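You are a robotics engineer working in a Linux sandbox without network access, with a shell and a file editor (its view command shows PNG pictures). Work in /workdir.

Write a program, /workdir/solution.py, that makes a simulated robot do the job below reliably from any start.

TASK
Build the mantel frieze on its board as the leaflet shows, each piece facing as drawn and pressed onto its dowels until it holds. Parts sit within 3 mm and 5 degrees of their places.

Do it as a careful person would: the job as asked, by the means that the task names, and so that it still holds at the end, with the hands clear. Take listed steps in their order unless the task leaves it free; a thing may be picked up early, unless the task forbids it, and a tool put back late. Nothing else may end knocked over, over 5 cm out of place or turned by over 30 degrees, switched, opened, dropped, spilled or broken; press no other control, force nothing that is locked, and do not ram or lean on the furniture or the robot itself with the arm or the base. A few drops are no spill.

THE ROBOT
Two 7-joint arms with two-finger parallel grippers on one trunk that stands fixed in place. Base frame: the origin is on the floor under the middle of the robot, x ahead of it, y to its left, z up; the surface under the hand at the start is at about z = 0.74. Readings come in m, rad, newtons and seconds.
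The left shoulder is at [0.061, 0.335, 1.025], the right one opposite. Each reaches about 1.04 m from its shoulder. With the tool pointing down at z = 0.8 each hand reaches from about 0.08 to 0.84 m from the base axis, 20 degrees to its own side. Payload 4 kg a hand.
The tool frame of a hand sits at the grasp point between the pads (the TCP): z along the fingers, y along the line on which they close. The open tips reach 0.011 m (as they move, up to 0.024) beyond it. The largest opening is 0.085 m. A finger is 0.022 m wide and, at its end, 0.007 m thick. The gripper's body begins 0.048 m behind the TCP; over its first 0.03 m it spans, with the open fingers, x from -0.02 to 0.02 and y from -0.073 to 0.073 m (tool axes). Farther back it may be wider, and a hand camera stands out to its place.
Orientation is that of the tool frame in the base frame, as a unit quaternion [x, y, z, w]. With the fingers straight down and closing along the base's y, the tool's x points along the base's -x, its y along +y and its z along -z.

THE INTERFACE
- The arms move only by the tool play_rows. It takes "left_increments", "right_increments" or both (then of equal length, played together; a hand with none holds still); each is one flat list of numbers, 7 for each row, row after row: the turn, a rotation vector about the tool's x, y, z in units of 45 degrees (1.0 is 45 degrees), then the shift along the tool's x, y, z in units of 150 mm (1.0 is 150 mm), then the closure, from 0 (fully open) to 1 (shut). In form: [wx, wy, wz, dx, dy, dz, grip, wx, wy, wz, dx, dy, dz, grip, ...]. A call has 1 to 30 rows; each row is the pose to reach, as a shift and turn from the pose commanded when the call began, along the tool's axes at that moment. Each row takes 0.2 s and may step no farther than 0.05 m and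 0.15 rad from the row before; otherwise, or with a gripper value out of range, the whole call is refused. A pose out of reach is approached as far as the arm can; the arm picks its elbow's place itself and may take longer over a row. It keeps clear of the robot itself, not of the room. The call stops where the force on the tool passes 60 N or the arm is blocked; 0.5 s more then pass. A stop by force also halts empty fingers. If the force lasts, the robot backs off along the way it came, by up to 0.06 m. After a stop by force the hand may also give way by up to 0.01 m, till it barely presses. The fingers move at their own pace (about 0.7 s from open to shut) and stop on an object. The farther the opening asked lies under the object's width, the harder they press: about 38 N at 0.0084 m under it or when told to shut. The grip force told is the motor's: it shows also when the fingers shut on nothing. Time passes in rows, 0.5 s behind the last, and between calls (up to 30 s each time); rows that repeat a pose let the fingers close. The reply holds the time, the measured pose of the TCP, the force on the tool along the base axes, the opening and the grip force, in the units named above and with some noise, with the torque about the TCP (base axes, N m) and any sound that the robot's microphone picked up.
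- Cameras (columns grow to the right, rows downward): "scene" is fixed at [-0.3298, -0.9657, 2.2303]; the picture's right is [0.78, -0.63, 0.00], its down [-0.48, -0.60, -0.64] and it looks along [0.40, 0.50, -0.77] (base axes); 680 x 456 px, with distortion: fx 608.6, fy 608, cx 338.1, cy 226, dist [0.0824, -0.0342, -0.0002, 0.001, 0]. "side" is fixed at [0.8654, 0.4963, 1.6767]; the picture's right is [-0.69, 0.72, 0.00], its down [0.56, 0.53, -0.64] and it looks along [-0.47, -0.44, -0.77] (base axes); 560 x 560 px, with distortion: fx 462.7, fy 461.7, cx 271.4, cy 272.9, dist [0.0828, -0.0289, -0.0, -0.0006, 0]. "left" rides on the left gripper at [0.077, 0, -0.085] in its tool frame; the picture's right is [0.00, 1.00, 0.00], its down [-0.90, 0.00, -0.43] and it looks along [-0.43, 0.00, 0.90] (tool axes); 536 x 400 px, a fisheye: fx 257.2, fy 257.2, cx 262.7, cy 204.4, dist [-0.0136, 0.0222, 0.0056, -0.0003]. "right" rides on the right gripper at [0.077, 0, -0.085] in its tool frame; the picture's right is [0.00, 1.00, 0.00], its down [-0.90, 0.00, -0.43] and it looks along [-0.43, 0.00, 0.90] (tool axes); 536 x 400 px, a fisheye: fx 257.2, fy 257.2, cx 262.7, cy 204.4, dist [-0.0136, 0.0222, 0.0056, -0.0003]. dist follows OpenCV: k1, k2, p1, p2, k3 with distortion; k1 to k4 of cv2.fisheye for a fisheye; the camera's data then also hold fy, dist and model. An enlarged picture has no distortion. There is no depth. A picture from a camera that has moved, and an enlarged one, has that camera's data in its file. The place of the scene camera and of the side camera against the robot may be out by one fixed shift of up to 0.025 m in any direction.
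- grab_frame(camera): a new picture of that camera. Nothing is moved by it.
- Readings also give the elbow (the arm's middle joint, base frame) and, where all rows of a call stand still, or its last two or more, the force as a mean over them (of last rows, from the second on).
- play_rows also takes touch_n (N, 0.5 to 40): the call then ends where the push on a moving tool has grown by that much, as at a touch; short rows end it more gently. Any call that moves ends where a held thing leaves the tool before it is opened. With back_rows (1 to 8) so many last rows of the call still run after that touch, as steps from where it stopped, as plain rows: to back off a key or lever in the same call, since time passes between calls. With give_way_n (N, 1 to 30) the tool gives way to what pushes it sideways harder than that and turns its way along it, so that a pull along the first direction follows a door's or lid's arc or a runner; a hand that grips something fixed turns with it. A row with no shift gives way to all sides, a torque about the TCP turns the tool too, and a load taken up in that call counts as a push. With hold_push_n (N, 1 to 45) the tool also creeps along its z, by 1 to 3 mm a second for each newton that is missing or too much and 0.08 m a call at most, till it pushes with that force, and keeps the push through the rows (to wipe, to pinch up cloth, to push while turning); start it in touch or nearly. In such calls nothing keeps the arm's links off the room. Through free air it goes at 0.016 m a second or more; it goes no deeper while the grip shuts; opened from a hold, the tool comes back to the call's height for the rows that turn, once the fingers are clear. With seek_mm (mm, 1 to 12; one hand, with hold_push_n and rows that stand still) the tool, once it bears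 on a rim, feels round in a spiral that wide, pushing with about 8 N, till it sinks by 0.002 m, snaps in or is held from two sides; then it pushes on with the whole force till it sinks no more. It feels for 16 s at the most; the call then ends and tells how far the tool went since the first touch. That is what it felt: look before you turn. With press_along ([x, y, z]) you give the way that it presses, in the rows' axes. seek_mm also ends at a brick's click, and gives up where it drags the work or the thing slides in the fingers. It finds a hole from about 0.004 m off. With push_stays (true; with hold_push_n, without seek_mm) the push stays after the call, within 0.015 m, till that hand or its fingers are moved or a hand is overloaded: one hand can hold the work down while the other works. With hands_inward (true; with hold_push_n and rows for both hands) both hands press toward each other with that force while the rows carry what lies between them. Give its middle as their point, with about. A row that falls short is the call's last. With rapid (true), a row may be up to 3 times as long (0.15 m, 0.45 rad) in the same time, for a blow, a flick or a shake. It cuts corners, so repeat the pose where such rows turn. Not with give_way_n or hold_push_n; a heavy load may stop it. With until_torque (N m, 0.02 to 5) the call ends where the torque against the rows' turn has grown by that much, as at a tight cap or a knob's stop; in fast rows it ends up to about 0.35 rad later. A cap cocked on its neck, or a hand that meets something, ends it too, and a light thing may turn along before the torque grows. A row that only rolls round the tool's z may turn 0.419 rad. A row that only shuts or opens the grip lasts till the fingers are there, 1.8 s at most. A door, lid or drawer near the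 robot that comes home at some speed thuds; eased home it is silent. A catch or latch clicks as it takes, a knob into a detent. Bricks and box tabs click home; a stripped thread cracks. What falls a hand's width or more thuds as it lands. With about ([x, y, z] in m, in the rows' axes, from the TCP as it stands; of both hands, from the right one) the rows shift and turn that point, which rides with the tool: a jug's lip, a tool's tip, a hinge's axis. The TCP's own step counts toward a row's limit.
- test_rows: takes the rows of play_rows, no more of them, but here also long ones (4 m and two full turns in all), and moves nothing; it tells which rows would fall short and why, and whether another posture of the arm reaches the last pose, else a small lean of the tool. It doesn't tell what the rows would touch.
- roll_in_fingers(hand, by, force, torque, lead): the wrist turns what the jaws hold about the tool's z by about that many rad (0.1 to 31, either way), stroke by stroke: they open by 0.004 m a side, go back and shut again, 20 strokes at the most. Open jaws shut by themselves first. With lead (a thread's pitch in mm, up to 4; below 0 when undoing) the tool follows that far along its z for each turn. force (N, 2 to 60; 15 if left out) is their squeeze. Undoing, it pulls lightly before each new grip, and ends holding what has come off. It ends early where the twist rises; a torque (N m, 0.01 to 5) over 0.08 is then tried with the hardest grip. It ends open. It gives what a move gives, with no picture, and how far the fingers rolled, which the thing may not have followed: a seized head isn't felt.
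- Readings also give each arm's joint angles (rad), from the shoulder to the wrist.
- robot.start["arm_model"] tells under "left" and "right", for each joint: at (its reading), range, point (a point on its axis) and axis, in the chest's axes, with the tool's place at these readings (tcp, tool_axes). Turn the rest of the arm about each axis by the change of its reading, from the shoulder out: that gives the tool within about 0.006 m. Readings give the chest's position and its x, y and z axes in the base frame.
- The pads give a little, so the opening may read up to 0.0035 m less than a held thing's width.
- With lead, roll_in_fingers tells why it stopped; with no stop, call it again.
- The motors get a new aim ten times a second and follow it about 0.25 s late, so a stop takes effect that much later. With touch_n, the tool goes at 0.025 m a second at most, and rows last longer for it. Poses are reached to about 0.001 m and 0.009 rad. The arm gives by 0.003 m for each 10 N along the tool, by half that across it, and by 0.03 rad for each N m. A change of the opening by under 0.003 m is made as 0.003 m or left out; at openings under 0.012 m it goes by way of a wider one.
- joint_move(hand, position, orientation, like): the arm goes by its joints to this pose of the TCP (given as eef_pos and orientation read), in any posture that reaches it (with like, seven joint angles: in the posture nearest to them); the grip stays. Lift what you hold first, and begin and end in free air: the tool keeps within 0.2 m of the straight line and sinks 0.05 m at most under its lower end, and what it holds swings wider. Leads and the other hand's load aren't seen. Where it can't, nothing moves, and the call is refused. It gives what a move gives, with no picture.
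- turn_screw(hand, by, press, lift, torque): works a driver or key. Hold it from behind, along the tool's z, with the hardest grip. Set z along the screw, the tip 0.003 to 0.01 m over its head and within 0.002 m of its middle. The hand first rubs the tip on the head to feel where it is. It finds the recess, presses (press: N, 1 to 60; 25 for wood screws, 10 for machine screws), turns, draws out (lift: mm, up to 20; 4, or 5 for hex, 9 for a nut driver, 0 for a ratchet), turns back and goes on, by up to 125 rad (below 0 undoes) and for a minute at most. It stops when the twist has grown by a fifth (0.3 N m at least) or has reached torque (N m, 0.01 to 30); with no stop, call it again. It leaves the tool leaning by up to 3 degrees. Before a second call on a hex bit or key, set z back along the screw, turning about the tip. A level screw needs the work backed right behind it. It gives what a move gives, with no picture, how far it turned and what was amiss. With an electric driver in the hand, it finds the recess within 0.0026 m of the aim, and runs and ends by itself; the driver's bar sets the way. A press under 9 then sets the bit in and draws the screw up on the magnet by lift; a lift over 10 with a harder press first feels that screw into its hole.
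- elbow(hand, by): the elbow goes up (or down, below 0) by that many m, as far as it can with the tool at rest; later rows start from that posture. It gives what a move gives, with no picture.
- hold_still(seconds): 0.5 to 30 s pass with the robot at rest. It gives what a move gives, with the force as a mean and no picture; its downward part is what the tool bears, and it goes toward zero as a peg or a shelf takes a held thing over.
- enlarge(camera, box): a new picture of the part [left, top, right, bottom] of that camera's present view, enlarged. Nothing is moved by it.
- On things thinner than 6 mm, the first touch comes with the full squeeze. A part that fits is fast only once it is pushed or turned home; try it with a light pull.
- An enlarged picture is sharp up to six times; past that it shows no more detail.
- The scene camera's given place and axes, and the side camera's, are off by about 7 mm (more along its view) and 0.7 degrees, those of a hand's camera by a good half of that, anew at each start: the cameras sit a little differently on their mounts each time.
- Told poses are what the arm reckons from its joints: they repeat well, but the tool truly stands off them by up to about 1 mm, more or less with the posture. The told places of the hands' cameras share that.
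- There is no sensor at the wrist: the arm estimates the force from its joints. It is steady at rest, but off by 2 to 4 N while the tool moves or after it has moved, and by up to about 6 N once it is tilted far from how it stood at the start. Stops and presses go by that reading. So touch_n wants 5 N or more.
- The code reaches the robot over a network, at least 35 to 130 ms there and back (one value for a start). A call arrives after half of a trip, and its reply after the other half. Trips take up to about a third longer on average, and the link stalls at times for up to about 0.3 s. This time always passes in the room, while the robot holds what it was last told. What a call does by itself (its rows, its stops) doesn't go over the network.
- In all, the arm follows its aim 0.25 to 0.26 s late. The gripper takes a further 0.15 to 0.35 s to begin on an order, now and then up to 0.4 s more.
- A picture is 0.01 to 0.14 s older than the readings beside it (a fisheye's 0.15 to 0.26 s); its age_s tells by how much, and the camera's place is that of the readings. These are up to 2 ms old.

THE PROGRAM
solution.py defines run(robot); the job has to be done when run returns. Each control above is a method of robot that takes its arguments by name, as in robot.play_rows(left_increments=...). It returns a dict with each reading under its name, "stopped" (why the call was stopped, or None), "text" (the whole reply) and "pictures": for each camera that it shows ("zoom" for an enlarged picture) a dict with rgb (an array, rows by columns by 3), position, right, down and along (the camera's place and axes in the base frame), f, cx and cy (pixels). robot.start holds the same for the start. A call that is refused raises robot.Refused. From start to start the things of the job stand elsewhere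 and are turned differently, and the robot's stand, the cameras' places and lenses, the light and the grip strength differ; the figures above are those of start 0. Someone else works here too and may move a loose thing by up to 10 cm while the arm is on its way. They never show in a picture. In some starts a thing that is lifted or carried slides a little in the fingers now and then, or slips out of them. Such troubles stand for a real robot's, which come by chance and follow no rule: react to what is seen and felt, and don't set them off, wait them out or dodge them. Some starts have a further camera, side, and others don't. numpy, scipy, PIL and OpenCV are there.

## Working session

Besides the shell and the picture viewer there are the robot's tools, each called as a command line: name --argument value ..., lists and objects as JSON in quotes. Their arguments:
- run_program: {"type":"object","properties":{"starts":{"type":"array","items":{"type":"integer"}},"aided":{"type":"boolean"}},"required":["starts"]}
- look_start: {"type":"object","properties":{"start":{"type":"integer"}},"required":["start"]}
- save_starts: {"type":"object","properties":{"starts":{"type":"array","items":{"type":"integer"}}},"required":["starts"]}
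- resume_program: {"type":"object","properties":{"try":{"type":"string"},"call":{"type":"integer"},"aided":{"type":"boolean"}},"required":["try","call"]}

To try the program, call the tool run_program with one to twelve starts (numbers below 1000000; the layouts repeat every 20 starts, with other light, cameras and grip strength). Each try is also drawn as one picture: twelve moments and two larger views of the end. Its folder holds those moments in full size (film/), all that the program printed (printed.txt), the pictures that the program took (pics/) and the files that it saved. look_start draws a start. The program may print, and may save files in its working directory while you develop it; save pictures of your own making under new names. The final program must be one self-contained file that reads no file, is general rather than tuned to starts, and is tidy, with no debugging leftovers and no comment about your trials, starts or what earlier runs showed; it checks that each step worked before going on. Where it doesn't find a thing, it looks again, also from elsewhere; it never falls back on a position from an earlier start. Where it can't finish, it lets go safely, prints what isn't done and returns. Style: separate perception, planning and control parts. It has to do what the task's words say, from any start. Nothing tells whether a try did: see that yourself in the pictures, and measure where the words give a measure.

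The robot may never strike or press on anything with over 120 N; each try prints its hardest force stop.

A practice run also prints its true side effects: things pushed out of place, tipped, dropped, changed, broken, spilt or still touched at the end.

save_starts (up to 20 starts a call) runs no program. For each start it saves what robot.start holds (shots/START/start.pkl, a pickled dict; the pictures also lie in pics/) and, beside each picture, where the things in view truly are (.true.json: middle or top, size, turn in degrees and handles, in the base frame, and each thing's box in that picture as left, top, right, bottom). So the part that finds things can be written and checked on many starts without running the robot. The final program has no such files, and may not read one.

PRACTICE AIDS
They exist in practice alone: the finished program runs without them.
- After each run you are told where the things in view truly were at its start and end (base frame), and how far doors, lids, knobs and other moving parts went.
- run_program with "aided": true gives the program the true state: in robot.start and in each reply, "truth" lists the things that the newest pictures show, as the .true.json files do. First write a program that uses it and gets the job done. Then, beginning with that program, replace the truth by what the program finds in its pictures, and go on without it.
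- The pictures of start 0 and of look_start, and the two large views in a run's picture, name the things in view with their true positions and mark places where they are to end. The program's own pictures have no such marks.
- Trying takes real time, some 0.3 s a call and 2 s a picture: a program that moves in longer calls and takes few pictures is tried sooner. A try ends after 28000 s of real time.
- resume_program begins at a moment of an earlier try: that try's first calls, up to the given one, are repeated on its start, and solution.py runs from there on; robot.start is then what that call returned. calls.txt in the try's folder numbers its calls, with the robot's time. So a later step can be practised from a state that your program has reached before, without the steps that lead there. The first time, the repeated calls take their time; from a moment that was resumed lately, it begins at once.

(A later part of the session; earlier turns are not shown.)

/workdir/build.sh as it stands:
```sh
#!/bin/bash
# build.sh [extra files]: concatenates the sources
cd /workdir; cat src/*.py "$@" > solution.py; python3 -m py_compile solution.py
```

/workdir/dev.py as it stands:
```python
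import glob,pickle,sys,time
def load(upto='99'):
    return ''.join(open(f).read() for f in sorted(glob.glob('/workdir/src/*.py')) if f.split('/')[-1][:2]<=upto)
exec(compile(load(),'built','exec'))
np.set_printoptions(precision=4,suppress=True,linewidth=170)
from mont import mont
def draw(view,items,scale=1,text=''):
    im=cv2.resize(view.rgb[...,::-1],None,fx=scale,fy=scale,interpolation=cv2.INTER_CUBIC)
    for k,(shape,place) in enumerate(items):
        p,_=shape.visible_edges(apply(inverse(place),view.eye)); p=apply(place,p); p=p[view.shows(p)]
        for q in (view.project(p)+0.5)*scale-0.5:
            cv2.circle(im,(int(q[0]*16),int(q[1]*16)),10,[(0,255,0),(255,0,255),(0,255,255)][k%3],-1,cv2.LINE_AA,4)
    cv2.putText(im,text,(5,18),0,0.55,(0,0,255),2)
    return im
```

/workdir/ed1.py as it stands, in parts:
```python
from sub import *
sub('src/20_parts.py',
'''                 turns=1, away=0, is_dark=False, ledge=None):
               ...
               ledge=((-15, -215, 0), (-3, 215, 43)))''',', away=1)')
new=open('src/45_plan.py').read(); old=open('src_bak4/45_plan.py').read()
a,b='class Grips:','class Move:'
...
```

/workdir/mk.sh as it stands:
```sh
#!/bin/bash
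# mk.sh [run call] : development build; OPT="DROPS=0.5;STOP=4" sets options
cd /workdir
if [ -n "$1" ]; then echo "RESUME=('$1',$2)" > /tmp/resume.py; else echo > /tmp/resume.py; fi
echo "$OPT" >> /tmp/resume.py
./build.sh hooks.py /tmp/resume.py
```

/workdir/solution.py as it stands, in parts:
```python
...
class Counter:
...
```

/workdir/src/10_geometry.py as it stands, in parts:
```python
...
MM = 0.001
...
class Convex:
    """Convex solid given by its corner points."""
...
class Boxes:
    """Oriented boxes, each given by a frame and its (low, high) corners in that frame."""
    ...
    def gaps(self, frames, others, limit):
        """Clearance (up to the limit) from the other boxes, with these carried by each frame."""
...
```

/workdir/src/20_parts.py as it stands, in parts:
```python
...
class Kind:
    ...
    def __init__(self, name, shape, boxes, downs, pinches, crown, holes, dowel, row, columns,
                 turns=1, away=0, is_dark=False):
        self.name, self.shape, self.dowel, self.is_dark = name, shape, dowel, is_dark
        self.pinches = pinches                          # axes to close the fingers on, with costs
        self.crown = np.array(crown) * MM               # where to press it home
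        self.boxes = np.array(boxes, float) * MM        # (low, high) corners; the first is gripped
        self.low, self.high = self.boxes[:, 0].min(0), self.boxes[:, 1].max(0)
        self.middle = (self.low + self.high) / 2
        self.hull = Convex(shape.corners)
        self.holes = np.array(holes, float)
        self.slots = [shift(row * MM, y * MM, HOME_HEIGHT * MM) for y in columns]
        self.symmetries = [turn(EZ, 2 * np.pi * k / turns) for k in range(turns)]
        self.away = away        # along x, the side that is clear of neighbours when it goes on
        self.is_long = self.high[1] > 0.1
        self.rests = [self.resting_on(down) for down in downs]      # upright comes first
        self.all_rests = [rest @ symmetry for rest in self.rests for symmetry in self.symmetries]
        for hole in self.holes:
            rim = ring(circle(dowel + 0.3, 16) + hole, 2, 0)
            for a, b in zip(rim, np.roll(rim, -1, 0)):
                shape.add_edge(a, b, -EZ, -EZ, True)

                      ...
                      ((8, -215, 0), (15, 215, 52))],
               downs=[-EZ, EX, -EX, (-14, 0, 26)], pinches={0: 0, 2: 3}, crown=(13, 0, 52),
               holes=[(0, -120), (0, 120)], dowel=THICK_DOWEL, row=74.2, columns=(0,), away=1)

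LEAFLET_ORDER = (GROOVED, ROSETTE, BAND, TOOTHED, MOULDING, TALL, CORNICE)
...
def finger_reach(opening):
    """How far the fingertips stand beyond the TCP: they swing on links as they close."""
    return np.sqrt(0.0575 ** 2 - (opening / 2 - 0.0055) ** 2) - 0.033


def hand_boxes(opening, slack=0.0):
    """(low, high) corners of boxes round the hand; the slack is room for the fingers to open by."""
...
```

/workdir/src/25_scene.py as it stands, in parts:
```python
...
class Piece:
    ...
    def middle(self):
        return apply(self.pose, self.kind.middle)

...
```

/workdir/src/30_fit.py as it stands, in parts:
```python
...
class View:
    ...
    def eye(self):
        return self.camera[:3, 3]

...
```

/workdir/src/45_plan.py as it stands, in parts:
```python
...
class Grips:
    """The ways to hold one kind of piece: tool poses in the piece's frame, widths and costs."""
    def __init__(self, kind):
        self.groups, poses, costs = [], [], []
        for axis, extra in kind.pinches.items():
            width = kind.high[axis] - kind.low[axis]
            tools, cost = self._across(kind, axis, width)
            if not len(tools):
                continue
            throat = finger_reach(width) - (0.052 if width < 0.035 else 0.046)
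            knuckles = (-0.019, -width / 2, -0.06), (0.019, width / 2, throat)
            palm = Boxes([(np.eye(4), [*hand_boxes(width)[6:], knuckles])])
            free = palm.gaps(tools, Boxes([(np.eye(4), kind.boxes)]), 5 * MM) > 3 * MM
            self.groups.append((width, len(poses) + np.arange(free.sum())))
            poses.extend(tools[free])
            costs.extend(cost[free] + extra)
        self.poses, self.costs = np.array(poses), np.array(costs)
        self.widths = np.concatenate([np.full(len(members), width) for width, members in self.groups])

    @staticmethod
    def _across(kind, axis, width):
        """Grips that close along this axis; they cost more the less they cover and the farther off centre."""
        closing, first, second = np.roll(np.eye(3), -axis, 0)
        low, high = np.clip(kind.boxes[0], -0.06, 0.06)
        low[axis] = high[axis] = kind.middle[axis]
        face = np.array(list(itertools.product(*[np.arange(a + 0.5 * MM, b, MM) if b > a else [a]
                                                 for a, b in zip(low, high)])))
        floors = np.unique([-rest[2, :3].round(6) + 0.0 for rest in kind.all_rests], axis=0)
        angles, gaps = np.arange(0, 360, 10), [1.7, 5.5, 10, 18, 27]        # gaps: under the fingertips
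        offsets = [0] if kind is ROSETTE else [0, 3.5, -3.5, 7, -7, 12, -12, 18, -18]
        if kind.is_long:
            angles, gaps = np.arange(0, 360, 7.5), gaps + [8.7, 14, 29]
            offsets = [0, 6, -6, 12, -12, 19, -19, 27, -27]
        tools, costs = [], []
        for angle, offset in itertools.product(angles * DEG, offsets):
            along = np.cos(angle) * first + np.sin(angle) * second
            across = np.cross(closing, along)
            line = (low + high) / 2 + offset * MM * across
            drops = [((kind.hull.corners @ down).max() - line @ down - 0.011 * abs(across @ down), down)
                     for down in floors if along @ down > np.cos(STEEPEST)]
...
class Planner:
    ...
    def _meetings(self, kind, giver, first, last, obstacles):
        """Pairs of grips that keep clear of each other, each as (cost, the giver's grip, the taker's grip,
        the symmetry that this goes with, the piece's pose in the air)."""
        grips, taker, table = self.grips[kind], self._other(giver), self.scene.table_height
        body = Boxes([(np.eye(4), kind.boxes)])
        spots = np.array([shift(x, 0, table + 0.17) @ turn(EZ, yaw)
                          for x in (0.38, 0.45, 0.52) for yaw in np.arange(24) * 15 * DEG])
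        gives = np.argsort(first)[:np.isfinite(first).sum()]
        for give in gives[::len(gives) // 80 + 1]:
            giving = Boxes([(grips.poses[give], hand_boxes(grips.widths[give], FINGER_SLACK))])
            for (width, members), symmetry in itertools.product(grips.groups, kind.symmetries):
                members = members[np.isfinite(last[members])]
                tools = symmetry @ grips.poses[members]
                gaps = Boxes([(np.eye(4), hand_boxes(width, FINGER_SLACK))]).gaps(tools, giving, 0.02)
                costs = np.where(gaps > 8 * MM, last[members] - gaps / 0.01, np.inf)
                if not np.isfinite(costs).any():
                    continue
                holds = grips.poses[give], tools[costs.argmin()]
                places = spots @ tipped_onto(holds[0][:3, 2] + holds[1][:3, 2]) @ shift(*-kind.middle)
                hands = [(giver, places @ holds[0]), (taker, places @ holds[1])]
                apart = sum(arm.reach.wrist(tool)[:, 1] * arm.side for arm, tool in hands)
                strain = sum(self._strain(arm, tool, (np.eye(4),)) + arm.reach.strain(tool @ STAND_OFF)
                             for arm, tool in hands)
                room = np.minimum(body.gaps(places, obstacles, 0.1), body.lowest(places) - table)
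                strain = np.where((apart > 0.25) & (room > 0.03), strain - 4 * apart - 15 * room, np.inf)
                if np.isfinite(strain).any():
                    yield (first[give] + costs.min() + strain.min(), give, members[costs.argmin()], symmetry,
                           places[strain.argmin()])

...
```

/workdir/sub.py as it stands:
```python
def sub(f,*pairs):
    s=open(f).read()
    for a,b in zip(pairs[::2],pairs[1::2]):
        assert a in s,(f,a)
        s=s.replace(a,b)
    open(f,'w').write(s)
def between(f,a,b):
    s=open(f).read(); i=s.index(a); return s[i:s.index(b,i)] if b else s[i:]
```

```bash
cd /workdir; python3 - <<'E'
from sub import *
sub('src/20_parts.py','''                 turns=1, away=0, is_dark=False):''','''                 ledges=(), turns=1, away=0, is_dark=False):''',
'''        self.pinches = pinches                          # axes to close the fingers on, with costs
''','',
'''        self.hull = Convex(shape.corners)
''','''        self.pinches = [(axis, cost, np.where(np.arange(3) == axis, (self.low, self.high), self.boxes[0]))
                        for axis, cost in pinches.items()]      # axis to close on, cost, box between the pads
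        self.pinches += [(2, 3, np.array(box) * MM) for box in ledges]      # flat parts of a stepped top
        self.hull = Convex(shape.corners)
''',
'''pinches={0: 0, 2: 3}, crown=(13, 0, 52),
''','''pinches={0: 0}, crown=(13, 0, 52),
               ledges=[((-15, -215, 0), (-3, 215, 38)), ((11, -215, 0), (15, 215, 52))],
''')
sub('src/45_plan.py','''        for axis, extra in kind.pinches.items():
            width = kind.high[axis] - kind.low[axis]
            tools, cost = self._across(kind, axis, width)
''','''        body = Boxes([(np.eye(4), kind.boxes)])
        for axis, extra, box in kind.pinches:
            width = box[1, axis] - box[0, axis]
            tools, cost = self._across(kind, axis, box, width)
''','''            free = palm.gaps(tools, Boxes([(np.eye(4), kind.boxes)]), 5 * MM) > 3 * MM
''','''            fingers = Boxes([(np.eye(4), hand_boxes(width + 2 * MM)[:4])])
            free = (palm.gaps(tools, body, 5 * MM) > 3 * MM) & (fingers.gaps(tools, body, MM) > 0.9 * MM)
''','''    def _across(kind, axis, width):''','''    def _across(kind, axis, box, width):''',
'''        low, high = np.clip(kind.boxes[0], -0.06, 0.06)
        low[axis] = high[axis] = kind.middle[axis]
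''','''        low, high = np.clip(box, -0.06, 0.06)
        low[axis] = high[axis] = box[:, axis].mean()
''','gaps + [8.7, 14, 29]','gaps + [8.7, 14, 19.7, 29]')
E
python3 - <<'E'
from dev import *
old=pickle.load(open('/tmp/grips_old.pkl','rb'))
g={k.name:Grips(k) for k in LEAFLET_ORDER}
for k,v in g.items():
    o=old[k]; print(k,[(round(w*1e3),len(m)) for w,m in v.groups], len(o[0])==len(v.poses) and np.allclose(o[0],v.poses) and np.allclose(o[1],v.costs))
v=g['cornice']
for w,m in v.groups[1:]:
    P=v.poses[m]; tips=P[:,:3,3]+P[:,:3,2]*finger_reach(w); deep=tips[:,0]+0.011*np.abs(P[:,0,0])*np.sign(P[:,0,2])
    import collections
    print(round(w*1e3),collections.Counter((int(np.sign(p[0,2])),round(d*1e3,1)) for p,d in zip(P,deep)))
    for a in (0,15,30,45,60):
        s=np.abs(np.degrees(np.arccos(np.abs(P[:,0,2])))-a)<1
        if s.any(): print('  ',a,s.sum(),v.costs[m][s].min().round(2))
E
```

```text
grooved block [(48, 774), (70, 2002), (17, 1484)] True
rosette [(42, 48)] True
dark band [(14, 1612), (22, 780)] True
toothed strip [(48, 758), (23, 2712), (16, 1894)] True
rounded moulding [(16, 528), (26, 984)] True
tall block [(48, 2124), (14, 3576), (34, 2504)] True
cornice [(30, 2146), (38, 174), (52, 1168)] False
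38 Counter({(1, np.float64(-4.7)): 174})
   0 14 3.05
   15 28 3.33
   30 24 3.68
   45 20 3.83
   60 8 3.8
52 Counter({(-1, np.float64(3.0)): 154, (-1, np.float64(-1.0)): 148, (-1, np.float64(-5.0)): 140, (-1, np.float64(-6.3)): 140, (-1, np.float64(-13.3)): 130, (-1, np.float64(-9.5)): 130, (-1, np.float64(4.7)): 116, (-1, np.float64(-16.2)): 42, (-1, np.float64(-7.8)): 38, (-1, np.float64(0.7)): 34, (-1, np.float64(-19.0)): 24, (-1, np.float64(4.2)): 24, (-1, np.float64(-18.9)): 18, (-1, np.float64(4.3)): 18, (-1, np.float64(0.6)): 8, (-1, np.float64(-7.7)): 4})
   0 168 4.01
   15 196 3.97
   30 140 3.87
   45 46 3.67
   60 6 4.13
```

```bash
cd /workdir; grep -h "review False" runs/048*/log.txt; for k in groo rose dark toot roun tall corn; do echo $k $(grep -h "review .* $k" runs/04[678]*/log.txt | awk '{print $8}' | sort -n | head -6); done; grep -n "SURE\|^FOUND" src/*.py; grep -h "review .* toot" runs/048_start11[14]/log.txt; ./mk.sh 048_start113 786; ls runs/048_start113/state78*
```

```text
[729 1353s 957]   review False toot -0.18 0.63 0.54 -1.3 -0.1 -0.2 -2.5 4.7 -0.9
[760 1384s 1035]   review False toot -0.18 0.58 0.56 -1.4 -0.3 0.0 -2.1 4.8 -0.7
groo 0.72 0.78 0.78 0.79 0.80 0.80
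rose 0.75 0.75 0.76 0.76 0.77 0.77
dark 0.70 0.71 0.71 0.71 0.71 0.71
toot 0.58 0.59 0.60 0.61 0.62 0.63
roun 0.88 0.89 0.91 0.92 0.92 0.93
tall 0.71 0.83 0.84 0.84 0.85 0.85
corn 0.82 0.83 0.83 0.84 0.84 0.84
src/39_fallen.py:5:FOUND = 0.4         # share of a shape's edges that a picture has to bear out
src/39_fallen.py:6:SURE = 0.55         # the same, where nothing else speaks for the pose
src/39_fallen.py:204:        if fit and fit.support > SURE and fit.evidence > 0.2 * kind.is_long:
src/39z_track.py:109:    return fit.support > SURE and np.linalg.norm(miss[:3]) < 3 * MM and np.linalg.norm(miss[3:]) < 5 * DEG
[729 1353s 957]   review True toot 0.06 0.79 0.97 0.3 0.2 0.0 0.5 -1.3 -0.1
[729 1353s 957]   review True toot -0.06 0.78 0.77 0.3 -0.1 0.1 -0.3 -1.2 0.2
[729 1353s 957]   review False toot -0.18 0.63 0.54 -1.3 -0.1 -0.2 -2.5 4.7 -0.9
[729 1353s 957]   review True toot 0.18 0.60 0.44 0.1 -0.4 0.0 0.0 -0.4 -0.3
[760 1384s 1035]   review False toot -0.18 0.58 0.56 -1.4 -0.3 0.0 -2.1 4.8 -0.7
[760 1384s 1035]   review True toot -0.06 0.77 0.75 0.4 -0.2 0.2 -0.3 -1.2 -0.4
[760 1384s 1035]   review True toot 0.06 0.72 1.06 -0.1 0.3 -0.2 0.4 0.3 0.2
[760 1384s 1036]   review True toot 0.18 0.66 0.50 0.7 0.1 0.4 -0.3 -2.3 -0.5
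runs/048_start113/state786.pkl
```

resume_program --try "048_start113" --call 786

```text
start 113: the program ran to its end; ended at 3836 s after 675 calls; force stops 0; side effects: none; picture: runs/049_start113/film.png
truly, at the start (base frame, m): grooved block middle [0.428, 0.442, 0.748], turned 136.0 degrees; grooved block middle [0.805, 0.234, 0.748], turned 103.0 degrees; grooved block middle [0.609, 0.426, 0.748], turned 30.0 degrees; grooved block middle [0.614, 0.254, 0.748], turned 1.0 degrees; round rosette middle [0.447, 0.258, 0.747], turned 58.0 degrees; round rosette middle [0.419, 0.345, 0.747], turned 113.0 degrees; round rosette middle [0.519, 0.349, 0.747], turned 128.0 degrees; dark flat band middle [0.353, -0.074, 0.751], turned -87.0 degrees; toothed strip middle [0.376, -0.503, 0.748], turned -139.0 degrees; toothed strip middle [0.613, -0.467, 0.748], turned 66.0 degrees; toothed strip middle [0.714, -0.39, 0.748], turned 108.0 degrees; toothed strip middle [0.491, -0.362, 0.748], turned 130.0 degrees; rounded moulding middle [0.415, -0.053, 0.753], turned -88.0 degrees; tall block middle [0.571, -0.364, 0.747], turned -78.0 degrees; tall block middle [0.371, -0.387, 0.747], turned 97.0 degrees; tall block middle [0.801, -0.298, 0.747], turned 115.0 degrees
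truly, at the end (base frame, m): grooved block middle [0.602, -0.111, 0.767], turned -90.0 degrees; grooved block middle [0.602, -0.231, 0.767], turned -90.0 degrees; grooved block middle [0.602, 0.129, 0.767], turned -90.0 degrees; grooved block middle [0.602, 0.009, 0.767], turned -90.0 degrees; round rosette middle [0.602, -0.171, 0.765], turned 28.0 degrees; round rosette middle [0.602, 0.069, 0.765], turned 107.0 degrees; round rosette middle [0.602, -0.051, 0.765], turned 95.0 degrees; dark flat band middle [0.559, -0.051, 0.769], turned -90.0 degrees; toothed strip middle [0.54, -0.231, 0.766], turned -90.0 degrees; toothed strip middle [0.54, 0.009, 0.766], turned -90.0 degrees; toothed strip middle [0.54, -0.111, 0.766], turned -90.0 degrees; toothed strip middle [0.54, 0.129, 0.766], turned -90.0 degrees; rounded moulding middle [0.646, -0.051, 0.771], turned -90.0 degrees; tall block middle [0.661, -0.111, 0.775], turned -90.0 degrees; tall block middle [0.661, -0.231, 0.775], turned -90.0 degrees; tall block middle [0.661, 0.129, 0.775], turned -90.0 degrees
3166s END 17 hold; [(792, 'fingers did not close on cornice as they should'), (819, 'fingers did not close on cornice as they should'), (847, 'fingers did not close on cornice as they should'), (873, 'fingers did not close on cornice as they should'), (898, 'fingers did not close on cornice as they should'), (927, 'fingers did not close on cornice as they should'), (952, 'fingers did not close on cornice as they should'), (982, 'fingers did not close on cornice as they should'), (1011, 'fingers did not close on cornice as they should'), (1036, 'fingers did not close on cornice as they should'), (1063, 'fingers did not close on cornice as they should'), (1092, 'fingers did not close on cornice as they should'),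 (1117, 'fingers did not close on cornice as they should'), (1144, 'fingers did not close on cornice as they should'), (1169, 'fingers did not close on cornice as they should'), (1190, 'fingers did not close on cornice as they should'), (1210, 'fingers did not close on cornice as they should'), (1228, 'fingers did not close on cornice as they should'), (1246, 'fingers did not close on cornice as they should'), (1264, 'fingers did not close on cornice as they should'), (1283, 'fingers did not close on cornice as they should'), (1303, 'fingers did not close on cornice as they should'), (1322, 'fingers did not close on cornice as they should'), (1340, 'fingers did not close on cornice as they should'), (1359, 'fingers did not close on cornice as they should'), (1378, 'fingers did not close on cornice as they should'), (1398, 'fingers did not close on cornice as they should'), (1418, 'fingers did not close on cornice as they should'), (1438, 'fingers did not close on cornice as they should'), (1457, 'fingers did not close on cornice as they should'), (1457, 'GIVEUP', 'fingers did not close on cornice as they should')] slides [] stuck []
```

```bash
cd /workdir; grep -E "HANDOVER|SETBACK|MOVE" runs/049_start113/log.txt | cut -c1-260 | head -8;  grep -E "SETBACK" runs/049_start113/log.txt | awk '{print $(NF-1),$NF}' | tr '\n' ' '; sed -n 1,132p src/60_control.py
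```

```text
[786 1524s 694] HANDOVER corn1(0.497,-0.023,-0) 0.64 ASKEW z0.765 up[-0.91  0.    0.41] ('left', 'w38/30', '529.4 16.8 891.9 50.5 21.7 -98.1', 'holds', '-28.8 -14.7 19.0 -72.7 63.7 -63.7', '|', '0.0 24.1 45.8 114.9 114.9 -22.9', 'to', '429.0 -78.0 739.3 0.0 0.
[792 1548s 703] SETBACK the fingers did not close on the cornice as they should [40.5, 0.0]
[811 1628s 863] HANDOVER corn1(0.496,-0.023,-0) 0.73 ASKEW z0.764 up[-0.92  0.    0.4 ] ('right', 'w38/30', '529.4 -16.8 891.9 -50.5 21.7 98.1', 'holds', '-28.8 14.7 19.0 72.7 63.7 63.7', '|', '0.0 -24.1 45.8 -114.9 -114.9 -22.9', 'to', '429.0 -78.0 739.3 0.0 
[819 1652s 873] SETBACK the fingers did not close on the cornice as they should [49.0, 40.8]
[838 1735s 999] HANDOVER corn1(0.495,-0.023,-0) 0.80 ASKEW z0.764 up[-0.93  0.    0.38] ('right', 'w38/30', '529.4 -16.8 891.9 -50.5 21.7 98.1', 'holds', '-28.8 14.7 19.0 -65.6 74.8 -74.8', '|', '0.0 -24.1 45.8 -114.9 -114.9 -22.9', 'to', '429.0 -78.0 739.3 0.
[847 1766s 1009] SETBACK the fingers did not close on the cornice as they should [49.0, 41.1]
[867 1855s 1144] HANDOVER corn1(0.494,-0.023,-0) 0.57 ASKEW z0.764 up[-0.93  0.    0.37] ('left', 'w38/30', '529.2 15.9 890.9 46.7 27.0 -112.8', 'holds', '-29.6 -18.0 19.0 61.5 80.2 80.2', '|', '0.0 19.5 45.5 119.3 119.3 -15.7', 'to', '429.0 -78.0 739.3 0.0 0.
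[873 1873s 1151] SETBACK the fingers did not close on the cornice as they should [41.5, 49.6]
[40.5, 0.0] [49.0, 40.8] [49.0, 41.1] [41.5, 49.6] [40.8, 49.6] [41.5, 49.6] [41.1, 49.6] [49.0, 41.5] [49.0, 41.5] [40.5, 50.0] [49.0, 41.1] [49.0, 41.5] [41.1, 49.0] [49.3, 42.2] [41.1, 50.3] [49.0, 41.5] [42.2, 49.3] [41.5, 49.3] [41.5, 49.3] [42.2, 49.3] [42.2, 49.3] [50.3, 41.5] [50.3, 42.2] [50.3, 42.2] [50.3, 41.5] [50.3, 41.5] [41.5, 49.3] [49.0, 41.5] [41.5, 50.0] [41.1, 50.0] # ======================================================================================
# Control, part 1: the arms, through the robot's calls
# ======================================================================================

class Setback(Exception):
    """A step did not work out; the job goes on from a fresh look."""


class GiveUp(Exception):
    """The job cannot be finished."""


TROUBLES = (Setback, ValueError, IndexError, cv2.error)     # a picture may also defeat the arithmetic


class Arm:
    """One arm: its readings, the pose it was last told to take, its camera and its load."""

    def __init__(self, name, start):
        self.name = name
        self.side = 1 if name == "left" else -1
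        self.read(start)
        self.aim = self.pose
        self.opening = MAX_OPENING
        self.load, self.hold = None, None       # the piece in the fingers; the tool's pose in its frame
        self.load_width = 0.0
        self.lens = start["pictures"][name]
        self.told_mount = inverse(self.pose) @ told_camera_pose(self.lens)
        self.mount = self.told_mount
        self.table_warmth = 0.0
        self.board = None                       # the board's pose as this arm reckons it
        self.reach = Reach(start["arm_model"][name], start)
        self.home = hand_pose((0.35, 0.62 * self.side, 1.0), np.pi)

    def read(self, reply):
        rotation = Rotation.from_quat(reply[self.name + "_orientation"]).as_matrix()
        self.pose = pose(rotation, reply[self.name + "_eef_pos"])
        self.force = np.array(reply.get(self.name + "_mean force", reply[self.name + "_force"]))
        self.width = reply[self.name + "_gripper_width"]
        self.joints = np.array(reply[self.name + "_joint angles"])

    def rows(self, poses):
        """These poses, and the present opening, in the form that play_rows takes."""
        back, closure = inverse(self.aim), float(np.clip(1 - self.opening / MAX_OPENING, 0, 1))
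        twists = [to_twist(back @ p) for p in poses]
        return [float(v) for t in twists for v in (*t[3:] / (np.pi / 4), *t[:3] / 0.15, closure)]

    def lens_box(self, points):
        """The part of the fisheye picture that holds these points."""
        x, y, z = apply(inverse(self.pose @ self.mount), points).T
        radius = np.hypot(x, y) + 1e-9
        angle = np.arctan2(radius, z)
        bent = angle * np.polyval([*self.lens["dist"][::-1], 1], angle ** 2) * self.lens["f"] / radius
        pixels = np.c_[x * bent + self.lens["cx"], y * bent + self.lens["cy"]]
        size = np.array(self.lens["rgb"].shape[1::-1])
        low = np.clip(pixels.min(0), 0, size - 40)
        return [int(v) for v in (*low, *np.clip(pixels.max(0), low + 39, size - 1))]

    def blockers(self, tool, margin, count=None):
        return [(tool, Convex(box_corners(*box)), margin) for box in hand_boxes(self.width)[:count]]


class Body:
    """Both arms.  A path is a list of tool poses in the base frame, one for each row."""

    def __init__(self, robot):
        self.robot = robot
        self.arms = [Arm(name, robot.start) for name in ("left", "right")]
        self.snapped = False        # a piece has been heard to snap home

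    def other(self, arm):
        return self.arms[1 - self.arms.index(arm)]

    def _call(self, control, **arguments):
        try:
            reply = getattr(self.robot, control)(**arguments)
        except self.robot.Refused as refusal:
            raise Setback(f"the robot refused a call: {refusal}")
        self.snapped |= "snap" in str(reply.get("heard", ""))
        return reply

    def _move(self, arm, goal, pressing, control, **arguments):
        """One call that moves the arm toward the goal; False if the robot stopped it early."""
        reply = self._call(control, **arguments)
        for each in self.arms:
            each.read(reply)
        miss = to_twist(inverse(goal) @ arm.pose)
        # Rows count from the pose that the robot commands; the reading tells a part of how that has drifted.
        share = 0 if pressing else 0.4 if np.linalg.norm(miss[:3]) < 1.5 * MM else 0.8
        arm.aim = arm.pose if reply["stopped"] else goal @ from_twist(share * miss)
        if arm.load and "left the tool" in str(reply["stopped"]):
            raise Setback(f"the {arm.load.kind.name} slipped out of the fingers")
        return not reply["stopped"]

    def play(self, arm, path, pressing=False, **options):
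        """Play the path; False if the robot stopped it early."""
        while path:
            path = straight(arm.aim, path[0], 0.048, turn_step=0.145) + path[1:]
            part, path = path[:20], path[20:]
            rows = {arm.name + "_increments": arm.rows(part)}
            if not self._move(arm, part[-1], pressing, "play_rows", **rows, **options):
                return False
        return True

    def change_posture(self, arm, joints):
        """Keep the hand's pose, with the joints as near to these angles as can be."""
        self._move(arm, arm.aim, False, "joint_move", hand=arm.name, position=arm.aim[:3, 3].tolist(),
                   orientation=Rotation.from_matrix(arm.aim[:3, :3]).as_quat().tolist(), like=list(joints))

    def glide(self, arm, goal, step=0.02, rest=2, **options):
        return self.play(arm, straight(arm.aim, goal, step) + [goal] * rest, **options)

    def set_fingers(self, arm, opening):
        arm.opening = min(opening, MAX_OPENING)
        self.play(arm, [arm.aim], pressing=True)

    def look(self, arm, points, margin=1.0 * MM):
        """An enlarged picture round these points; the view also tells where the tool was."""
        picture = self._call("enlarge", camera=arm.name, box=arm.lens_box(points))["pictures"]["zoom"]
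        tool, other = told_camera_pose(picture) @ inverse(arm.told_mount), self.other(arm)
        tool[:3, 3] = arm.pose[:3, 3]       # the picture has the finer attitude, the arm the truer position
        hands = arm.blockers(tool, margin, 7) + other.blockers(other.pose, margin)
        view = View(picture, tool @ arm.mount, hands)
        view.tool = tool
        view.warmth -= arm.table_warmth
        return view

    def look_ahead(self, arm, field, margin=1.0 * MM):
        """A picture of a field that is given in the camera's own frame."""
        return self.look(arm, apply(arm.pose @ arm.mount, field), margin)
```

```bash
cd /workdir; grep -A7 -H "HANDOVER corn1" runs/0[0-4][0-7]*/log.txt runs/03[89]*/log.txt | grep -v "refresh\|checkpoint" | sed 's/runs.//;s/.log.txt//' | cut -c1-250 | head -70; grep -H -A2 "DRAG" runs/*/log.txt | sed 's/runs.//;s/.log.txt//' | cut -c1-250 | tail -24
```

```text
038_start73:[960 2109s 1828] HANDOVER corn1(0.741,0.002,-0) 0.69 ASKEW z0.761 up[-0.97 -0.   -0.22] None
038_start73-[960 2109s 1831] DRAG corn1(0.741,0.002,-0) 0.69 ASKEW z0.761 up[-0.97 -0.   -0.22] ('right', '742.9 3.2 808.3 -157.2 -65.1 -27.7', '-26.0 15.0 0.0 0.0 0.0 0.0')
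038_start73-[969 2133s 1837]   dragged  807.7:8,-10,5
038_start73-[980 2158s 1986]   window [0.7173 0.2317 0.7646] 0.85 0.612 710.6 6.7 768.8 0.0 105.3 -0.3
038_start73-[980 2158s 1986] SEARCH [976, 978, 980] 6 (0.717, 0.232, 0.755) (0.01, 1.0, 0.0) -> corn1(0.736,0.007,-0) 0.61 ASKEW z0.762 up[-0.96 -0.   -0.26]
038_start73:[982 2192s 1994] HANDOVER corn1(0.736,0.007,-0) 0.61 ASKEW z0.762 up[-0.96 -0.   -0.26] None
038_start73-[982 2192s 1997] DRAG corn1(0.736,0.007,-0) 0.61 ASKEW z0.762 up[-0.96 -0.   -0.26] ('left', '737.3 5.2 809.7 157.2 -65.1 27.7', '-21.2 21.2 0.0 0.0 0.0 0.0')
038_start73-[988 2205s 2001]   dragged  808.6:3,-3,7
038_start73-[996 2221s 2145]   window [0.715  0.2429 0.7646] 0.88 0.613 710.5 7.4 768.3 0.1 105.3 -0.2
038_start73-[996 2221s 2145] SEARCH [992, 994, 996] 6 (0.715, 0.243, 0.755) (0.0, 1.0, 0.0) -> corn1(0.736,0.007,-0) 0.61 ASKEW z0.761 up[-0.96 -0.   -0.26]
038_start73:[998 2254s 2154] HANDOVER corn1(0.736,0.007,-0) 0.61 ASKEW z0.761 up[-0.96  0.   -0.26] None
038_start73-[998 2254s 2157] DRAG corn1(0.736,0.007,-0) 0.61 ASKEW z0.761 up[-0.96  0.   -0.26] ('right', '737.4 8.8 809.0 -157.2 -65.1 -27.7', '-21.2 21.2 0.0 0.0 0.0 0.0')
038_start73-[1005 2275s 2163]   dragged  807.7:6,-9,5
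038_start73-[1016 2301s 2333]   window [0.7148 0.2436 0.7646] 0.87 0.610 708.8 11.0 769.3 0.1 106.3 -0.0
038_start73-[1016 2301s 2333] SEARCH [1012, 1014, 1016] 6 (0.715, 0.244, 0.755) (0.0, 1.0, 0.0) -> corn1(0.734,0.011,-0) 0.61 ASKEW z0.762 up[-0.96  0.   -0.28]
038_start73:[1018 2334s 2341] HANDOVER corn1(0.734,0.011,0) 0.61 ASKEW z0.761 up[-0.96  0.   -0.28] None
038_start73-[1018 2334s 2343] DRAG corn1(0.734,0.011,0) 0.61 ASKEW z0.761 up[-0.96  0.   -0.28] ('left', '736.2 11.0 810.2 0.0 160.0 0.0', '-21.2 21.2 0.0 0.0 0.0 0.0')
038_start73-[1023 2350s 2347]   dragged  808.5:2,-6,7
038_start73-[1036 2385s 2504]   window [0.7125 0.2472 0.7646] 0.87 0.579 709.0 10.8 768.5 0.1 106.1 -0.0
038_start73-[1036 2385s 2504] SEARCH [1032, 1034, 1036] 6 (0.712, 0.247, 0.755) (-0.0, 1.0, 0.0) -> corn1(0.734,0.011,-0) 0.58 ASKEW z0.761 up[-0.96  0.   -0.28]
038_start73:[1038 2418s 2513] HANDOVER corn1(0.734,0.011,0) 0.58 ASKEW z0.761 up[-0.96  0.   -0.28] None
038_start73-[1038 2418s 2514] DRAG corn1(0.734,0.011,0) 0.58 ASKEW z0.761 up[-0.96  0.   -0.28] ('left', '736.3 10.8 809.6 0.0 160.0 0.0', '-15.0 26.0 0.0 0.0 0.0 0.0')
038_start73-[1043 2434s 2519]   dragged  806.9:2,-4,7
038_start73-[1056 2470s 2672]   window [0.7189 0.2517 0.7646] 0.81 0.543 708.9 11.4 769.9 -0.1 106.2 -0.3
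038_start73-[1056 2470s 2672] SEARCH [1052, 1054, 1056] 6 (0.719, 0.252, 0.755) (-0.0, 1.0, 0.0) -> corn1(0.734,0.011,-0) 0.54 ASKEW z0.763 up[-0.96 -0.   -0.28]
038_start73:[1058 2504s 2681] HANDOVER corn1(0.734,0.011,0) 0.54 ASKEW z0.762 up[-0.96 -0.   -0.28] None
038_start73-[1058 2504s 2683] DRAG corn1(0.734,0.011,0) 0.54 ASKEW z0.762 up[-0.96 -0.   -0.28] ('left', '736.2 11.3 810.4 0.0 160.0 0.0', '-21.2 21.2 0.0 0.0 0.0 0.0')
038_start73-[1061 2515s 2686]    ! stopped in row 7 (left hand): touch None
038_start73-[1063 2519s 2688]   dragged  808.7:1,-6,6
038_start73-[1076 2555s 2802]   window [0.7129 0.2476 0.7646] 0.87 0.577 709.0 11.1 769.1 -0.0 106.2 -0.1
038_start73-[1076 2555s 2802] SEARCH [1072, 1074, 1076] 6 (0.713, 0.248, 0.755) (-0.0, 1.0, 0.0) -> corn1(0.734,0.011,-0) 0.58 ASKEW z0.762 up[-0.96 -0.   -0.28]
038_start73:[1078 2589s 2811] HANDOVER corn1(0.734,0.011,0) 0.58 ASKEW z0.761 up[-0.96  0.   -0.28] None
038_start73-[1078 2589s 2812] DRAG corn1(0.734,0.011,0) 0.58 ASKEW z0.761 up[-0.96  0.   -0.28] ('left', '736.3 11.1 809.7 0.0 160.0 0.0', '-21.2 21.2 0.0 0.0 0.0 0.0')
038_start73-[1083 2604s 2817]   dragged  808.6:3,-6,6
038_start73-[1096 2639s 2892]   window [0.7128 0.2473 0.7646] 0.88 0.586 708.7 11.7 769.4 0.0 106.3 -0.1
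038_start73-[1096 2639s 2892] SEARCH [1092, 1094, 1096] 6 (0.713, 0.247, 0.755) (-0.0, 1.0, 0.0) -> corn1(0.734,0.012,-0) 0.59 ASKEW z0.762 up[-0.96 -0.   -0.28]
038_start73:[1098 2674s 2902] HANDOVER corn1(0.734,0.012,0) 0.59 ASKEW z0.761 up[-0.96  0.   -0.28] None
038_start73-[1098 2674s 2903] DRAG corn1(0.734,0.012,0) 0.59 ASKEW z0.761 up[-0.96  0.   -0.28] ('left', '736.1 11.7 810.2 0.0 160.0 0.0', '-21.2 21.2 0.0 0.0 0.0 0.0')
038_start73-[1103 2688s 2908]   dragged  808.6:2,-5,8
038_start73-[1116 2723s 2966]   window [0.7124 0.2479 0.7646] 0.88 0.588 708.6 12.5 768.9 0.1 106.2 -0.0
038_start73-[1116 2723s 2966] SEARCH [1112, 1114, 1116] 6 (0.712, 0.248, 0.755) (-0.0, 1.0, 0.0) -> corn1(0.734,0.012,-0) 0.59 ASKEW z0.762 up[-0.96  0.   -0.28]
038_start73:[1118 2757s 2976] HANDOVER corn1(0.734,0.012,-0) 0.59 ASKEW z0.762 up[-0.96  0.   -0.28] None
038_start73-[1118 2757s 2976] DRAG corn1(0.734,0.012,-0) 0.59 ASKEW z0.762 up[-0.96  0.   -0.28] ('left', '735.6 12.4 810.0 0.0 160.0 0.0', '-21.2 21.2 0.0 0.0 0.0 0.0')
038_start73-[1123 2772s 2982]   dragged  808.9:1,-4,8
038_start73-[1136 2807s 3033]   window [0.7126 0.2486 0.7646] 0.87 0.585 708.7 13.1 769.1 0.0 106.2 -0.1
038_start73-[1136 2807s 3033] SEARCH [1132, 1134, 1136] 6 (0.713, 0.249, 0.755) (0.0, 1.0, 0.0) -> corn1(0.734,0.013,-0) 0.58 ASKEW z0.762 up[-0.96 -0.   -0.28]
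038_start73:[1138 2841s 3042] HANDOVER corn1(0.734,0.013,0) 0.58 ASKEW z0.761 up[-0.96  0.   -0.28] None
038_start73-[1138 2841s 3043] DRAG corn1(0.734,0.013,0) 0.58 ASKEW z0.761 up[-0.96  0.   -0.28] ('left', '736.1 13.1 809.8 0.0 160.0 0.0', '-15.0 26.0 0.0 0.0 0.0 0.0')
038_start73-[1143 2856s 3047]   dragged  807.2:2,-4,5
038_start73-[1156 2891s 3099]   window [0.7187 0.2541 0.7646] 0.83 0.558 708.7 13.5 769.4 -0.0 106.1 -0.1
038_start73-[1156 2891s 3099] SEARCH [1152, 1154, 1156] 6 (0.719, 0.254, 0.755) (-0.0, 1.0, 0.0) -> corn1(0.734,0.013,-0) 0.56 ASKEW z0.762 up[-0.96 -0.   -0.28]
038_start73:[1158 2925s 3108] HANDOVER corn1(0.734,0.014,0) 0.56 ASKEW z0.762 up[-0.96  0.   -0.28] None
038_start73-[1158 2925s 3109] DRAG corn1(0.734,0.014,0) 0.56 ASKEW z0.762 up[-0.96  0.   -0.28] ('left', '736.1 13.5 810.1 0.0 160.0 0.0', '-21.2 21.2 0.0 0.0 0.0 0.0')
038_start73-[1163 2940s 3114]   dragged  808.7:2,-3,9
038_start73-[1176 2974s 3171]   window [0.7126 0.2497 0.7646] 0.88 0.599 709.0 17.5 769.1 0.0 106.0 -0.1
038_start73-[1176 2974s 3171] SEARCH [1172, 1174, 1176] 6 (0.713, 0.25, 0.755) (-0.0, 1.0, 0.0) -> corn1(0.734,0.017,-0) 0.60 ASKEW z0.762 up[-0.96 -0.   -0.28]
038_start73:[1178 3008s 3180] HANDOVER corn1(0.734,0.017,0) 0.60 ASKEW z0.761 up[-0.96  0.   -0.28] None
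038_start73-[1178 3008s 3181] DRAG corn1(0.734,0.017,0) 0.60 ASKEW z0.761 up[-0.96  0.   -0.28] ('left', '736.3 17.4 810.1 0.0 160.0 0.0', '-21.2 21.2 0.0 0.0 0.0 0.0')
038_start73-[1183 3023s 3186]   dragged  808.4:2,-1,8
038_start73-[1196 3058s 3245]   window [0.7129 0.2536 0.7646] 0.87 0.595 708.7 23.9 768.5 0.1 106.1 0.0
038_start73-[1196 3058s 3245] SEARCH [1192, 1194, 1196] 6 (0.713, 0.254, 0.755) (-0.0, 1.0, 0.0) -> corn1(0.734,0.024,-0) 0.60 ASKEW z0.761 up[-0.96  0.   -0.28]
038_start73:[1198 3092s 3254] HANDOVER corn1(0.734,0.024,-0) 0.60 ASKEW z0.761 up[-0.96  0.   -0.28] None
038_start73-[1198 3092s 3255] DRAG corn1(0.734,0.024,-0) 0.60 ASKEW z0.761 up[-0.96  0.   -0.28] ('left', '735.7 23.9 809.7 0.0 160.0 0.0', '-15.0 26.0 0.0 0.0 0.0 0.0')
038_start73-[1203 3107s 3259]   dragged  807.4:3,-3,6
038_start73-[1216 3142s 3318]   window [0.7189 0.2648 0.7646] 0.86 0.582 708.7 24.3 769.1 0.0 106.1 -0.1
038_start73-[1216 3142s 3318] SEARCH [1212, 1214, 1216] 6 (0.719, 0.265, 0.755) (0.0, 1.0, 0.0) -> corn1(0.734,0.024,-0) 0.58 ASKEW z0.762 up[-0.96 -0.   -0.28]
038_start73:[1218 3176s 3327] HANDOVER corn1(0.734,0.024,0) 0.58 ASKEW z0.761 up[-0.96  0.   -0.28] None
038_start73-[1218 3176s 3328] DRAG corn1(0.734,0.024,0) 0.58 ASKEW z0.761 up[-0.96  0.   -0.28] ('left', '736.2 24.3 810.0 0.0 160.0 0.0', '-21.2 21.2 0.0 0.0 0.0 0.0')
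038_start73-[1223 3191s 3333]   dragged  808.9:2,-6,8
038_start73-[1236 3226s 3390]   window [0.7125 0.2605 0.7646] 0.88 0.586 710.0 25.0 769.2 -0.0 105.7 -0.2
--
038_start79:[375 855s 601] DRAG dark1(0.439,0.101,-1) 0.74 ('left', '432.7 101.4 779.6 -0.0 -170.0 -0.0', '-26.0 -15.0 0.0 0.0 0.0 0.0')
038_start79-[383 880s 609]    ! stopped in row 4 (left hand): touch None
038_start79-[385 884s 610]   dragged  779.0:2,0,6
--
038_start79:[931 2088s 1722] DRAG corn2(0.723,0.190,6) 0.58 ASKEW z0.757 up[ 0.47  0.   -0.88] None
038_start79-[931 2088s 1722] SETBACK there is no way to bring the cornice to its place
038_start79-[933 2093s 1727] refresh [0, 0, 0, 0, 0, 0, 0] 
--
038_start79:[941 2140s 1869] DRAG corn2(0.723,0.190,6) 0.86 ASKEW z0.757 up[ 0.48 -0.   -0.88] None
038_start79-[941 2140s 1869] SETBACK there is no way to bring the cornice to its place
038_start79-[943 2145s 1875] refresh [0, 0, 0, 0, 0, 0, 0] 
--
044_start91:[266 515s 386] DRAG dark0(0.387,0.024,180) 0.82 ('left', '386.6 24.1 786.5 0.0 180.0 0.0', '-30.0 52.0 0.0 0.0 0.0 0.0')
044_start91-[270 531s 392]    ! stopped in row 4 (left hand): touch None
044_start91-[272 536s 394]   dragged  785.7:3,-3,7
--
045_start94:[701 1254s 942] DRAG tall1(0.826,-0.278,-100) 0.12 ('right', '824.4 -280.0 780.0 -76.4 132.3 20.5', '-52.0 -30.0 0.0 0.0 0.0 0.0')
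045_start94-[706 1269s 948]    ! stopped in row 6 (right hand): touch None
045_start94-[708 1274s 950]   dragged  779.5:2,4,4
--
048_start114:[636 1160s 866] DRAG tall1(0.826,-0.277,-100) 0.12 ('right', '824.3 -279.7 780.3 -76.4 132.3 20.5', '-52.0 -29.9 0.0 0.0 0.0 0.0')
048_start114-[639 1173s 871]    ! stopped in row 5 (right hand): touch None
048_start114-[641 1178s 874]   dragged  780.4:2,-0,6
```

```bash
cd /workdir; for f in runs/*/log.txt; do n=$(grep -c "HANDOVER corn.*w52\|MOVE cornice .* w52" $f); [ $n -gt 0 ] && echo $f $n; done; for f in runs/0[23]*/log.txt runs/04[0-7]*/log.txt; do grep -H -A5 "HANDOVER corn.*w52\|MOVE cornice .* w52" $f | grep -v "refresh\|checkpoint\|track"| sed 's/runs.//;s/.log.txt//' | cut -c1-270; done | head -40; echo; grep -H "cornice slipped" runs/0[34]*/log.txt | sed 's/runs.//;s/.log.txt//' | cut -c1-100; grep -h -B1 "slipped out" runs/04[458]*/log.txt | grep -v "^--" | cut -c1-90 | head -40
```

```text
runs/038_start74/log.txt 2
runs/041_start60/log.txt 1
runs/042_start60/log.txt 1
runs/043_start60/log.txt 2
runs/048_start113/log.txt 25
runs/048_start115/log.txt 1
038_start74:[962 2125s 2128] HANDOVER corn1(0.622,-0.004,2) 0.31 ASKEW z0.797 up[-0.91 -0.    0.42] ('left', 'w52/30', '533.6 14.1 892.7 56.3 16.1 -111.4', 'holds', '-16.5 -10.6 26.0 -75.7 58.1 -58.1', '|', '0.0 21.4 44.1 110.4 110.4 -29.6', 'to', '429.0 4.0 739.7 0.0 0
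038_start74-[970 2155s 2136] SETBACK the fingers did not close on the cornice as they should
038_start74-[970 2155s 2136]   release 
038_start74-[984 2184s 2295]   window [ 0.6268 -0.2189  0.7647] 0.28 0.108 634.0 -10.8 816.8 -112.5 -12.7 132.0
--
038_start74:[1042 2459s 2790] HANDOVER corn2(0.624,-0.004,1) 0.43 ASKEW z0.796 up[ 0.91 -0.   -0.41] ('right', 'w52/30', '506.4 -14.1 892.7 -56.3 -16.1 -111.4', 'holds', '17.9 17.2 26.0 -61.5 -80.2 80.2', '|', '0.0 -14.5 44.0 -110.4 -110.4 -29.6', 'to', '429.0 4.0 739.7
038_start74-[1050 2486s 2797] SETBACK the fingers did not close on the cornice as they should
038_start74-[1050 2486s 2797]   release 
038_start74-[1066 2520s 2871]   window [ 0.6274 -0.2196  0.7647] 0.42 0.259 602.5 -4.1 786.0 -0.5 66.4 0.6
041_start60:[840 1939s 453] HANDOVER corn2(0.514,0.038,51) 0.36 ASKEW z0.797 up[ 0.99 -0.09 -0.08] ('right', 'w52/30', '533.6 -14.1 893.1 -14.1 -49.2 -56.2', 'holds', '21.8 -12.1 26.0 61.5 -80.2 -80.2', '|', '0.0 21.4 44.1 110.4 110.4 -29.6', 'to', '362.0 27.0 740.1 -0.
041_start60-[846 1958s 461]   picked w52.0 [ 0.  -1.2 -4.1]
041_start60-[849 1965s 466]   held 0.96 slide 0.0 -0.0 0.2 0.0 0.1 0.1 | at -99.7 36.5 133.3 -14.1 -49.2 -56.0 | 
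041_start60-[854 1977s 473]   both hold 0.03 [0.09 0.11 1.67] [ 3.86 -1.17 -6.81]
041_start60-[861 1997s 487]   held 0.56 slide 0.2 0.2 -0.7 -0.0 0.1 0.2 | at -271.5 76.2 17.4 -0.0 0.4 179.9 | 
042_start60:[775 1608s 65] HANDOVER corn2(0.376,0.073,-180) 0.76 ('right', 'w52/30', '533.6 -14.1 893.1 -14.1 -49.2 -56.2', 'holds', '25.9 -13.2 26.0 61.5 -80.2 -80.2', '|', '0.0 21.4 44.1 110.4 110.4 -29.6', 'to', '377.0 72.0 740.1 -0.0 0.0 180.0')
042_start60-[784 1634s 75]   picked w52.0 [-2.2 -1.7 -3.5]
042_start60-[788 1646s 82]   held 0.96 slide 0.1 -0.2 0.2 -0.0 -0.3 0.1 | at -99.2 36.4 134.6 -13.9 -49.2 -56.3 | 
042_start60-[793 1658s 88]   both hold 0.03 [0.13 1.19 1.96] [ 3.76 -1.05 -6.03]
042_start60-[800 1678s 100]   held 0.66 slide 0.3 0.1 -0.1 -0.0 0.2 -0.1 | at -256.1 121.5 16.0 -0.1 0.7 179.9 | 
043_start60:[742 1578s 319] HANDOVER corn2(0.542,-0.050,3) 0.38 ASKEW z0.787 up[ 1.    0.   -0.08] ('left', 'w52/30', '533.6 14.1 893.1 14.1 -49.2 56.2', 'holds', '21.8 12.1 26.0 75.7 -58.1 -58.1', '|', '0.0 -21.4 44.1 -110.4 110.4 29.6', 'to', '377.0 -78.0 740.1 -0.0 0
043_start60-[749 1597s 325]   picked w52.0 [ 0.2 -0.1 -3.3]
043_start60-[751 1602s 327]   held 0.95 slide -0.2 0.3 0.6 0.0 -0.1 0.0 | at -100.0 64.6 134.2 14.1 -49.4 56.2 | 
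043_start60-[756 1614s 332]   both hold 0.03 [ 3.1  -0.98 -2.96] [ 0.89  0.84 -0.5 ]
043_start60-[763 1632s 341]   held 0.64 slide 0.4 -0.3 0.0 0.1 0.1 -0.0 | at -256.4 -27.1 15.8 -0.2 -0.2 179.8 | 
--
043_start60:[825 1882s 613] HANDOVER corn2(0.451,-0.076,139) 0.42 ASKEW z0.786 up[ 0.98 -0.12  0.14] ('right', 'w52/30', '533.6 -14.1 893.1 -14.1 -49.2 -56.2', 'holds', '17.9 -17.2 26.0 61.5 -80.2 -80.2', '|', '0.0 14.5 44.0 110.4 110.4 -29.6', 'to', '377.0 -78.0 740.1 
043_start60-[832 1902s 621]   picked w51.6 [-1.8 -1.8 -4.2]
043_start60-[836 1913s 628]   held 0.93 slide 0.2 -0.0 0.7 -0.1 0.1 0.4 | at -99.9 37.2 134.1 -14.2 -49.0 -56.3 | 
043_start60-[841 1924s 634]   both hold 0.03 [0.28 1.86 3.14] [ 3.83 -1.27 -6.5 ]
043_start60-[848 1945s 646]   held 0.63 slide 0.3 0.2 -1.0 0.1 -0.1 -0.0 | at -255.8 -28.6 17.3 -0.4 0.1 180.0 | 

048_start113:[748 1398s 1019] SETBACK the cornice slipped out of the fingers [0.0, 0.0]
048_start113:[768 1444s 1044] SETBACK the cornice slipped out of the fingers [0.0, 0.0]
048_start113:[1447 4156s 4250] SETBACK the cornice slipped out of the fingers [4.1, 51.3]
048_start115:[703 1276s 951] SETBACK the cornice slipped out of the fingers [0.0, 0.0]
048_start115:[724 1325s 980] SETBACK the cornice slipped out of the fingers [0.0, 0.0]
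[92 234s 228]    ! stopped in row 7 (left hand): the held thing left the tool; the command
[92 234s 228] SETBACK the grooved block slipped out of the fingers [22.8, 85.1]
[120 273s 241]    ! stopped in row 13 (left hand): the held thing left the tool; the comma
[120 273s 241] SETBACK the grooved block slipped out of the fingers [26.9, 85.1]
[302 634s 456]    ! stopped in row 3 (right hand): the held thing left the tool; the comma
[302 634s 456] SETBACK the dark band slipped out of the fingers [0.0, 0.0]
[694 1249s 849]    ! stopped in row 19 (right hand): the held thing left the tool; the com
[694 1249s 849] SETBACK the tall block slipped out of the fingers [37.6, 28.3]
[95 251s 228]    ! stopped in row 3 (left hand): the held thing left the tool; the command
[95 251s 228] SETBACK the grooved block slipped out of the fingers [37.4, 85.1]
[309 620s 414]    ! stopped in row 5 (right hand): the held thing left the tool; the comma
[309 620s 414] SETBACK the dark band slipped out of the fingers [0.0, 0.0]
[461 940s 586]    ! stopped in row 16 (right hand): the held thing left the tool; the comm
[461 940s 586] SETBACK the toothed strip slipped out of the fingers [56.2, 36.6]
[794 1614s 1122]    ! stopped in row 8 (right hand): the held thing left the tool; the com
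[794 1614s 1122] SETBACK the tall block slipped out of the fingers [56.2, 27.4]
[73 211s 206]    ! stopped in row 9 (left hand): the held thing left the tool; the command
[73 211s 206] SETBACK the grooved block slipped out of the fingers [0.0, 85.3]
[157 369s 327]    ! stopped in row 10 (left hand): the held thing left the tool; the comma
[157 369s 327] SETBACK the grooved block slipped out of the fingers [28.4, 85.3]
[522 979s 680]    ! stopped in row 4 (right hand): the held thing left the tool; the comma
[522 979s 680] SETBACK the rounded moulding slipped out of the fingers [0.0, 0.0]
[765 1408s 1015]    ! stopped in row 18 (right hand): the held thing left the tool; the co
[765 1408s 1015] SETBACK the tall block slipped out of the fingers [0.0, 10.4]
[93 238s 241]    ! stopped in row 7 (left hand): the held thing left the tool; the command
[93 238s 241] SETBACK the grooved block slipped out of the fingers [37.3, 85.1]
[674 1219s 903]    ! stopped in row 20 (right hand): the held thing left the tool; the com
[674 1219s 903] SETBACK the tall block slipped out of the fingers [0.0, 37.2]
[271 538s 433]    ! stopped in row 8 (left hand): the held thing left the tool; the comman
[271 538s 433] SETBACK the rosette slipped out of the fingers [0.0, 85.2]
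[656 1170s 875]    ! stopped in row 8 (right hand): the held thing left the tool; the comm
[656 1170s 875] SETBACK the tall block slipped out of the fingers [0.0, 0.0]
[208 438s 372]    ! stopped in row 7 (left hand): the held thing left the tool; the comman
[208 438s 372] SETBACK the rosette slipped out of the fingers [0.0, 56.2]
[324 626s 505]    ! stopped in row 1 (right hand): the held thing left the tool; the comma
[324 626s 505] SETBACK the toothed strip slipped out of the fingers [0.0, 35.3]
[509 932s 737]    ! stopped in row 1 (right hand): the held thing left the tool; the comma
[509 932s 737] SETBACK the tall block slipped out of the fingers [0.0, 13.3]
[570 1048s 820]    ! stopped in row 13 (right hand): the held thing left the tool; the com
[570 1048s 820] SETBACK the tall block slipped out of the fingers [0.0, 17.6]
```

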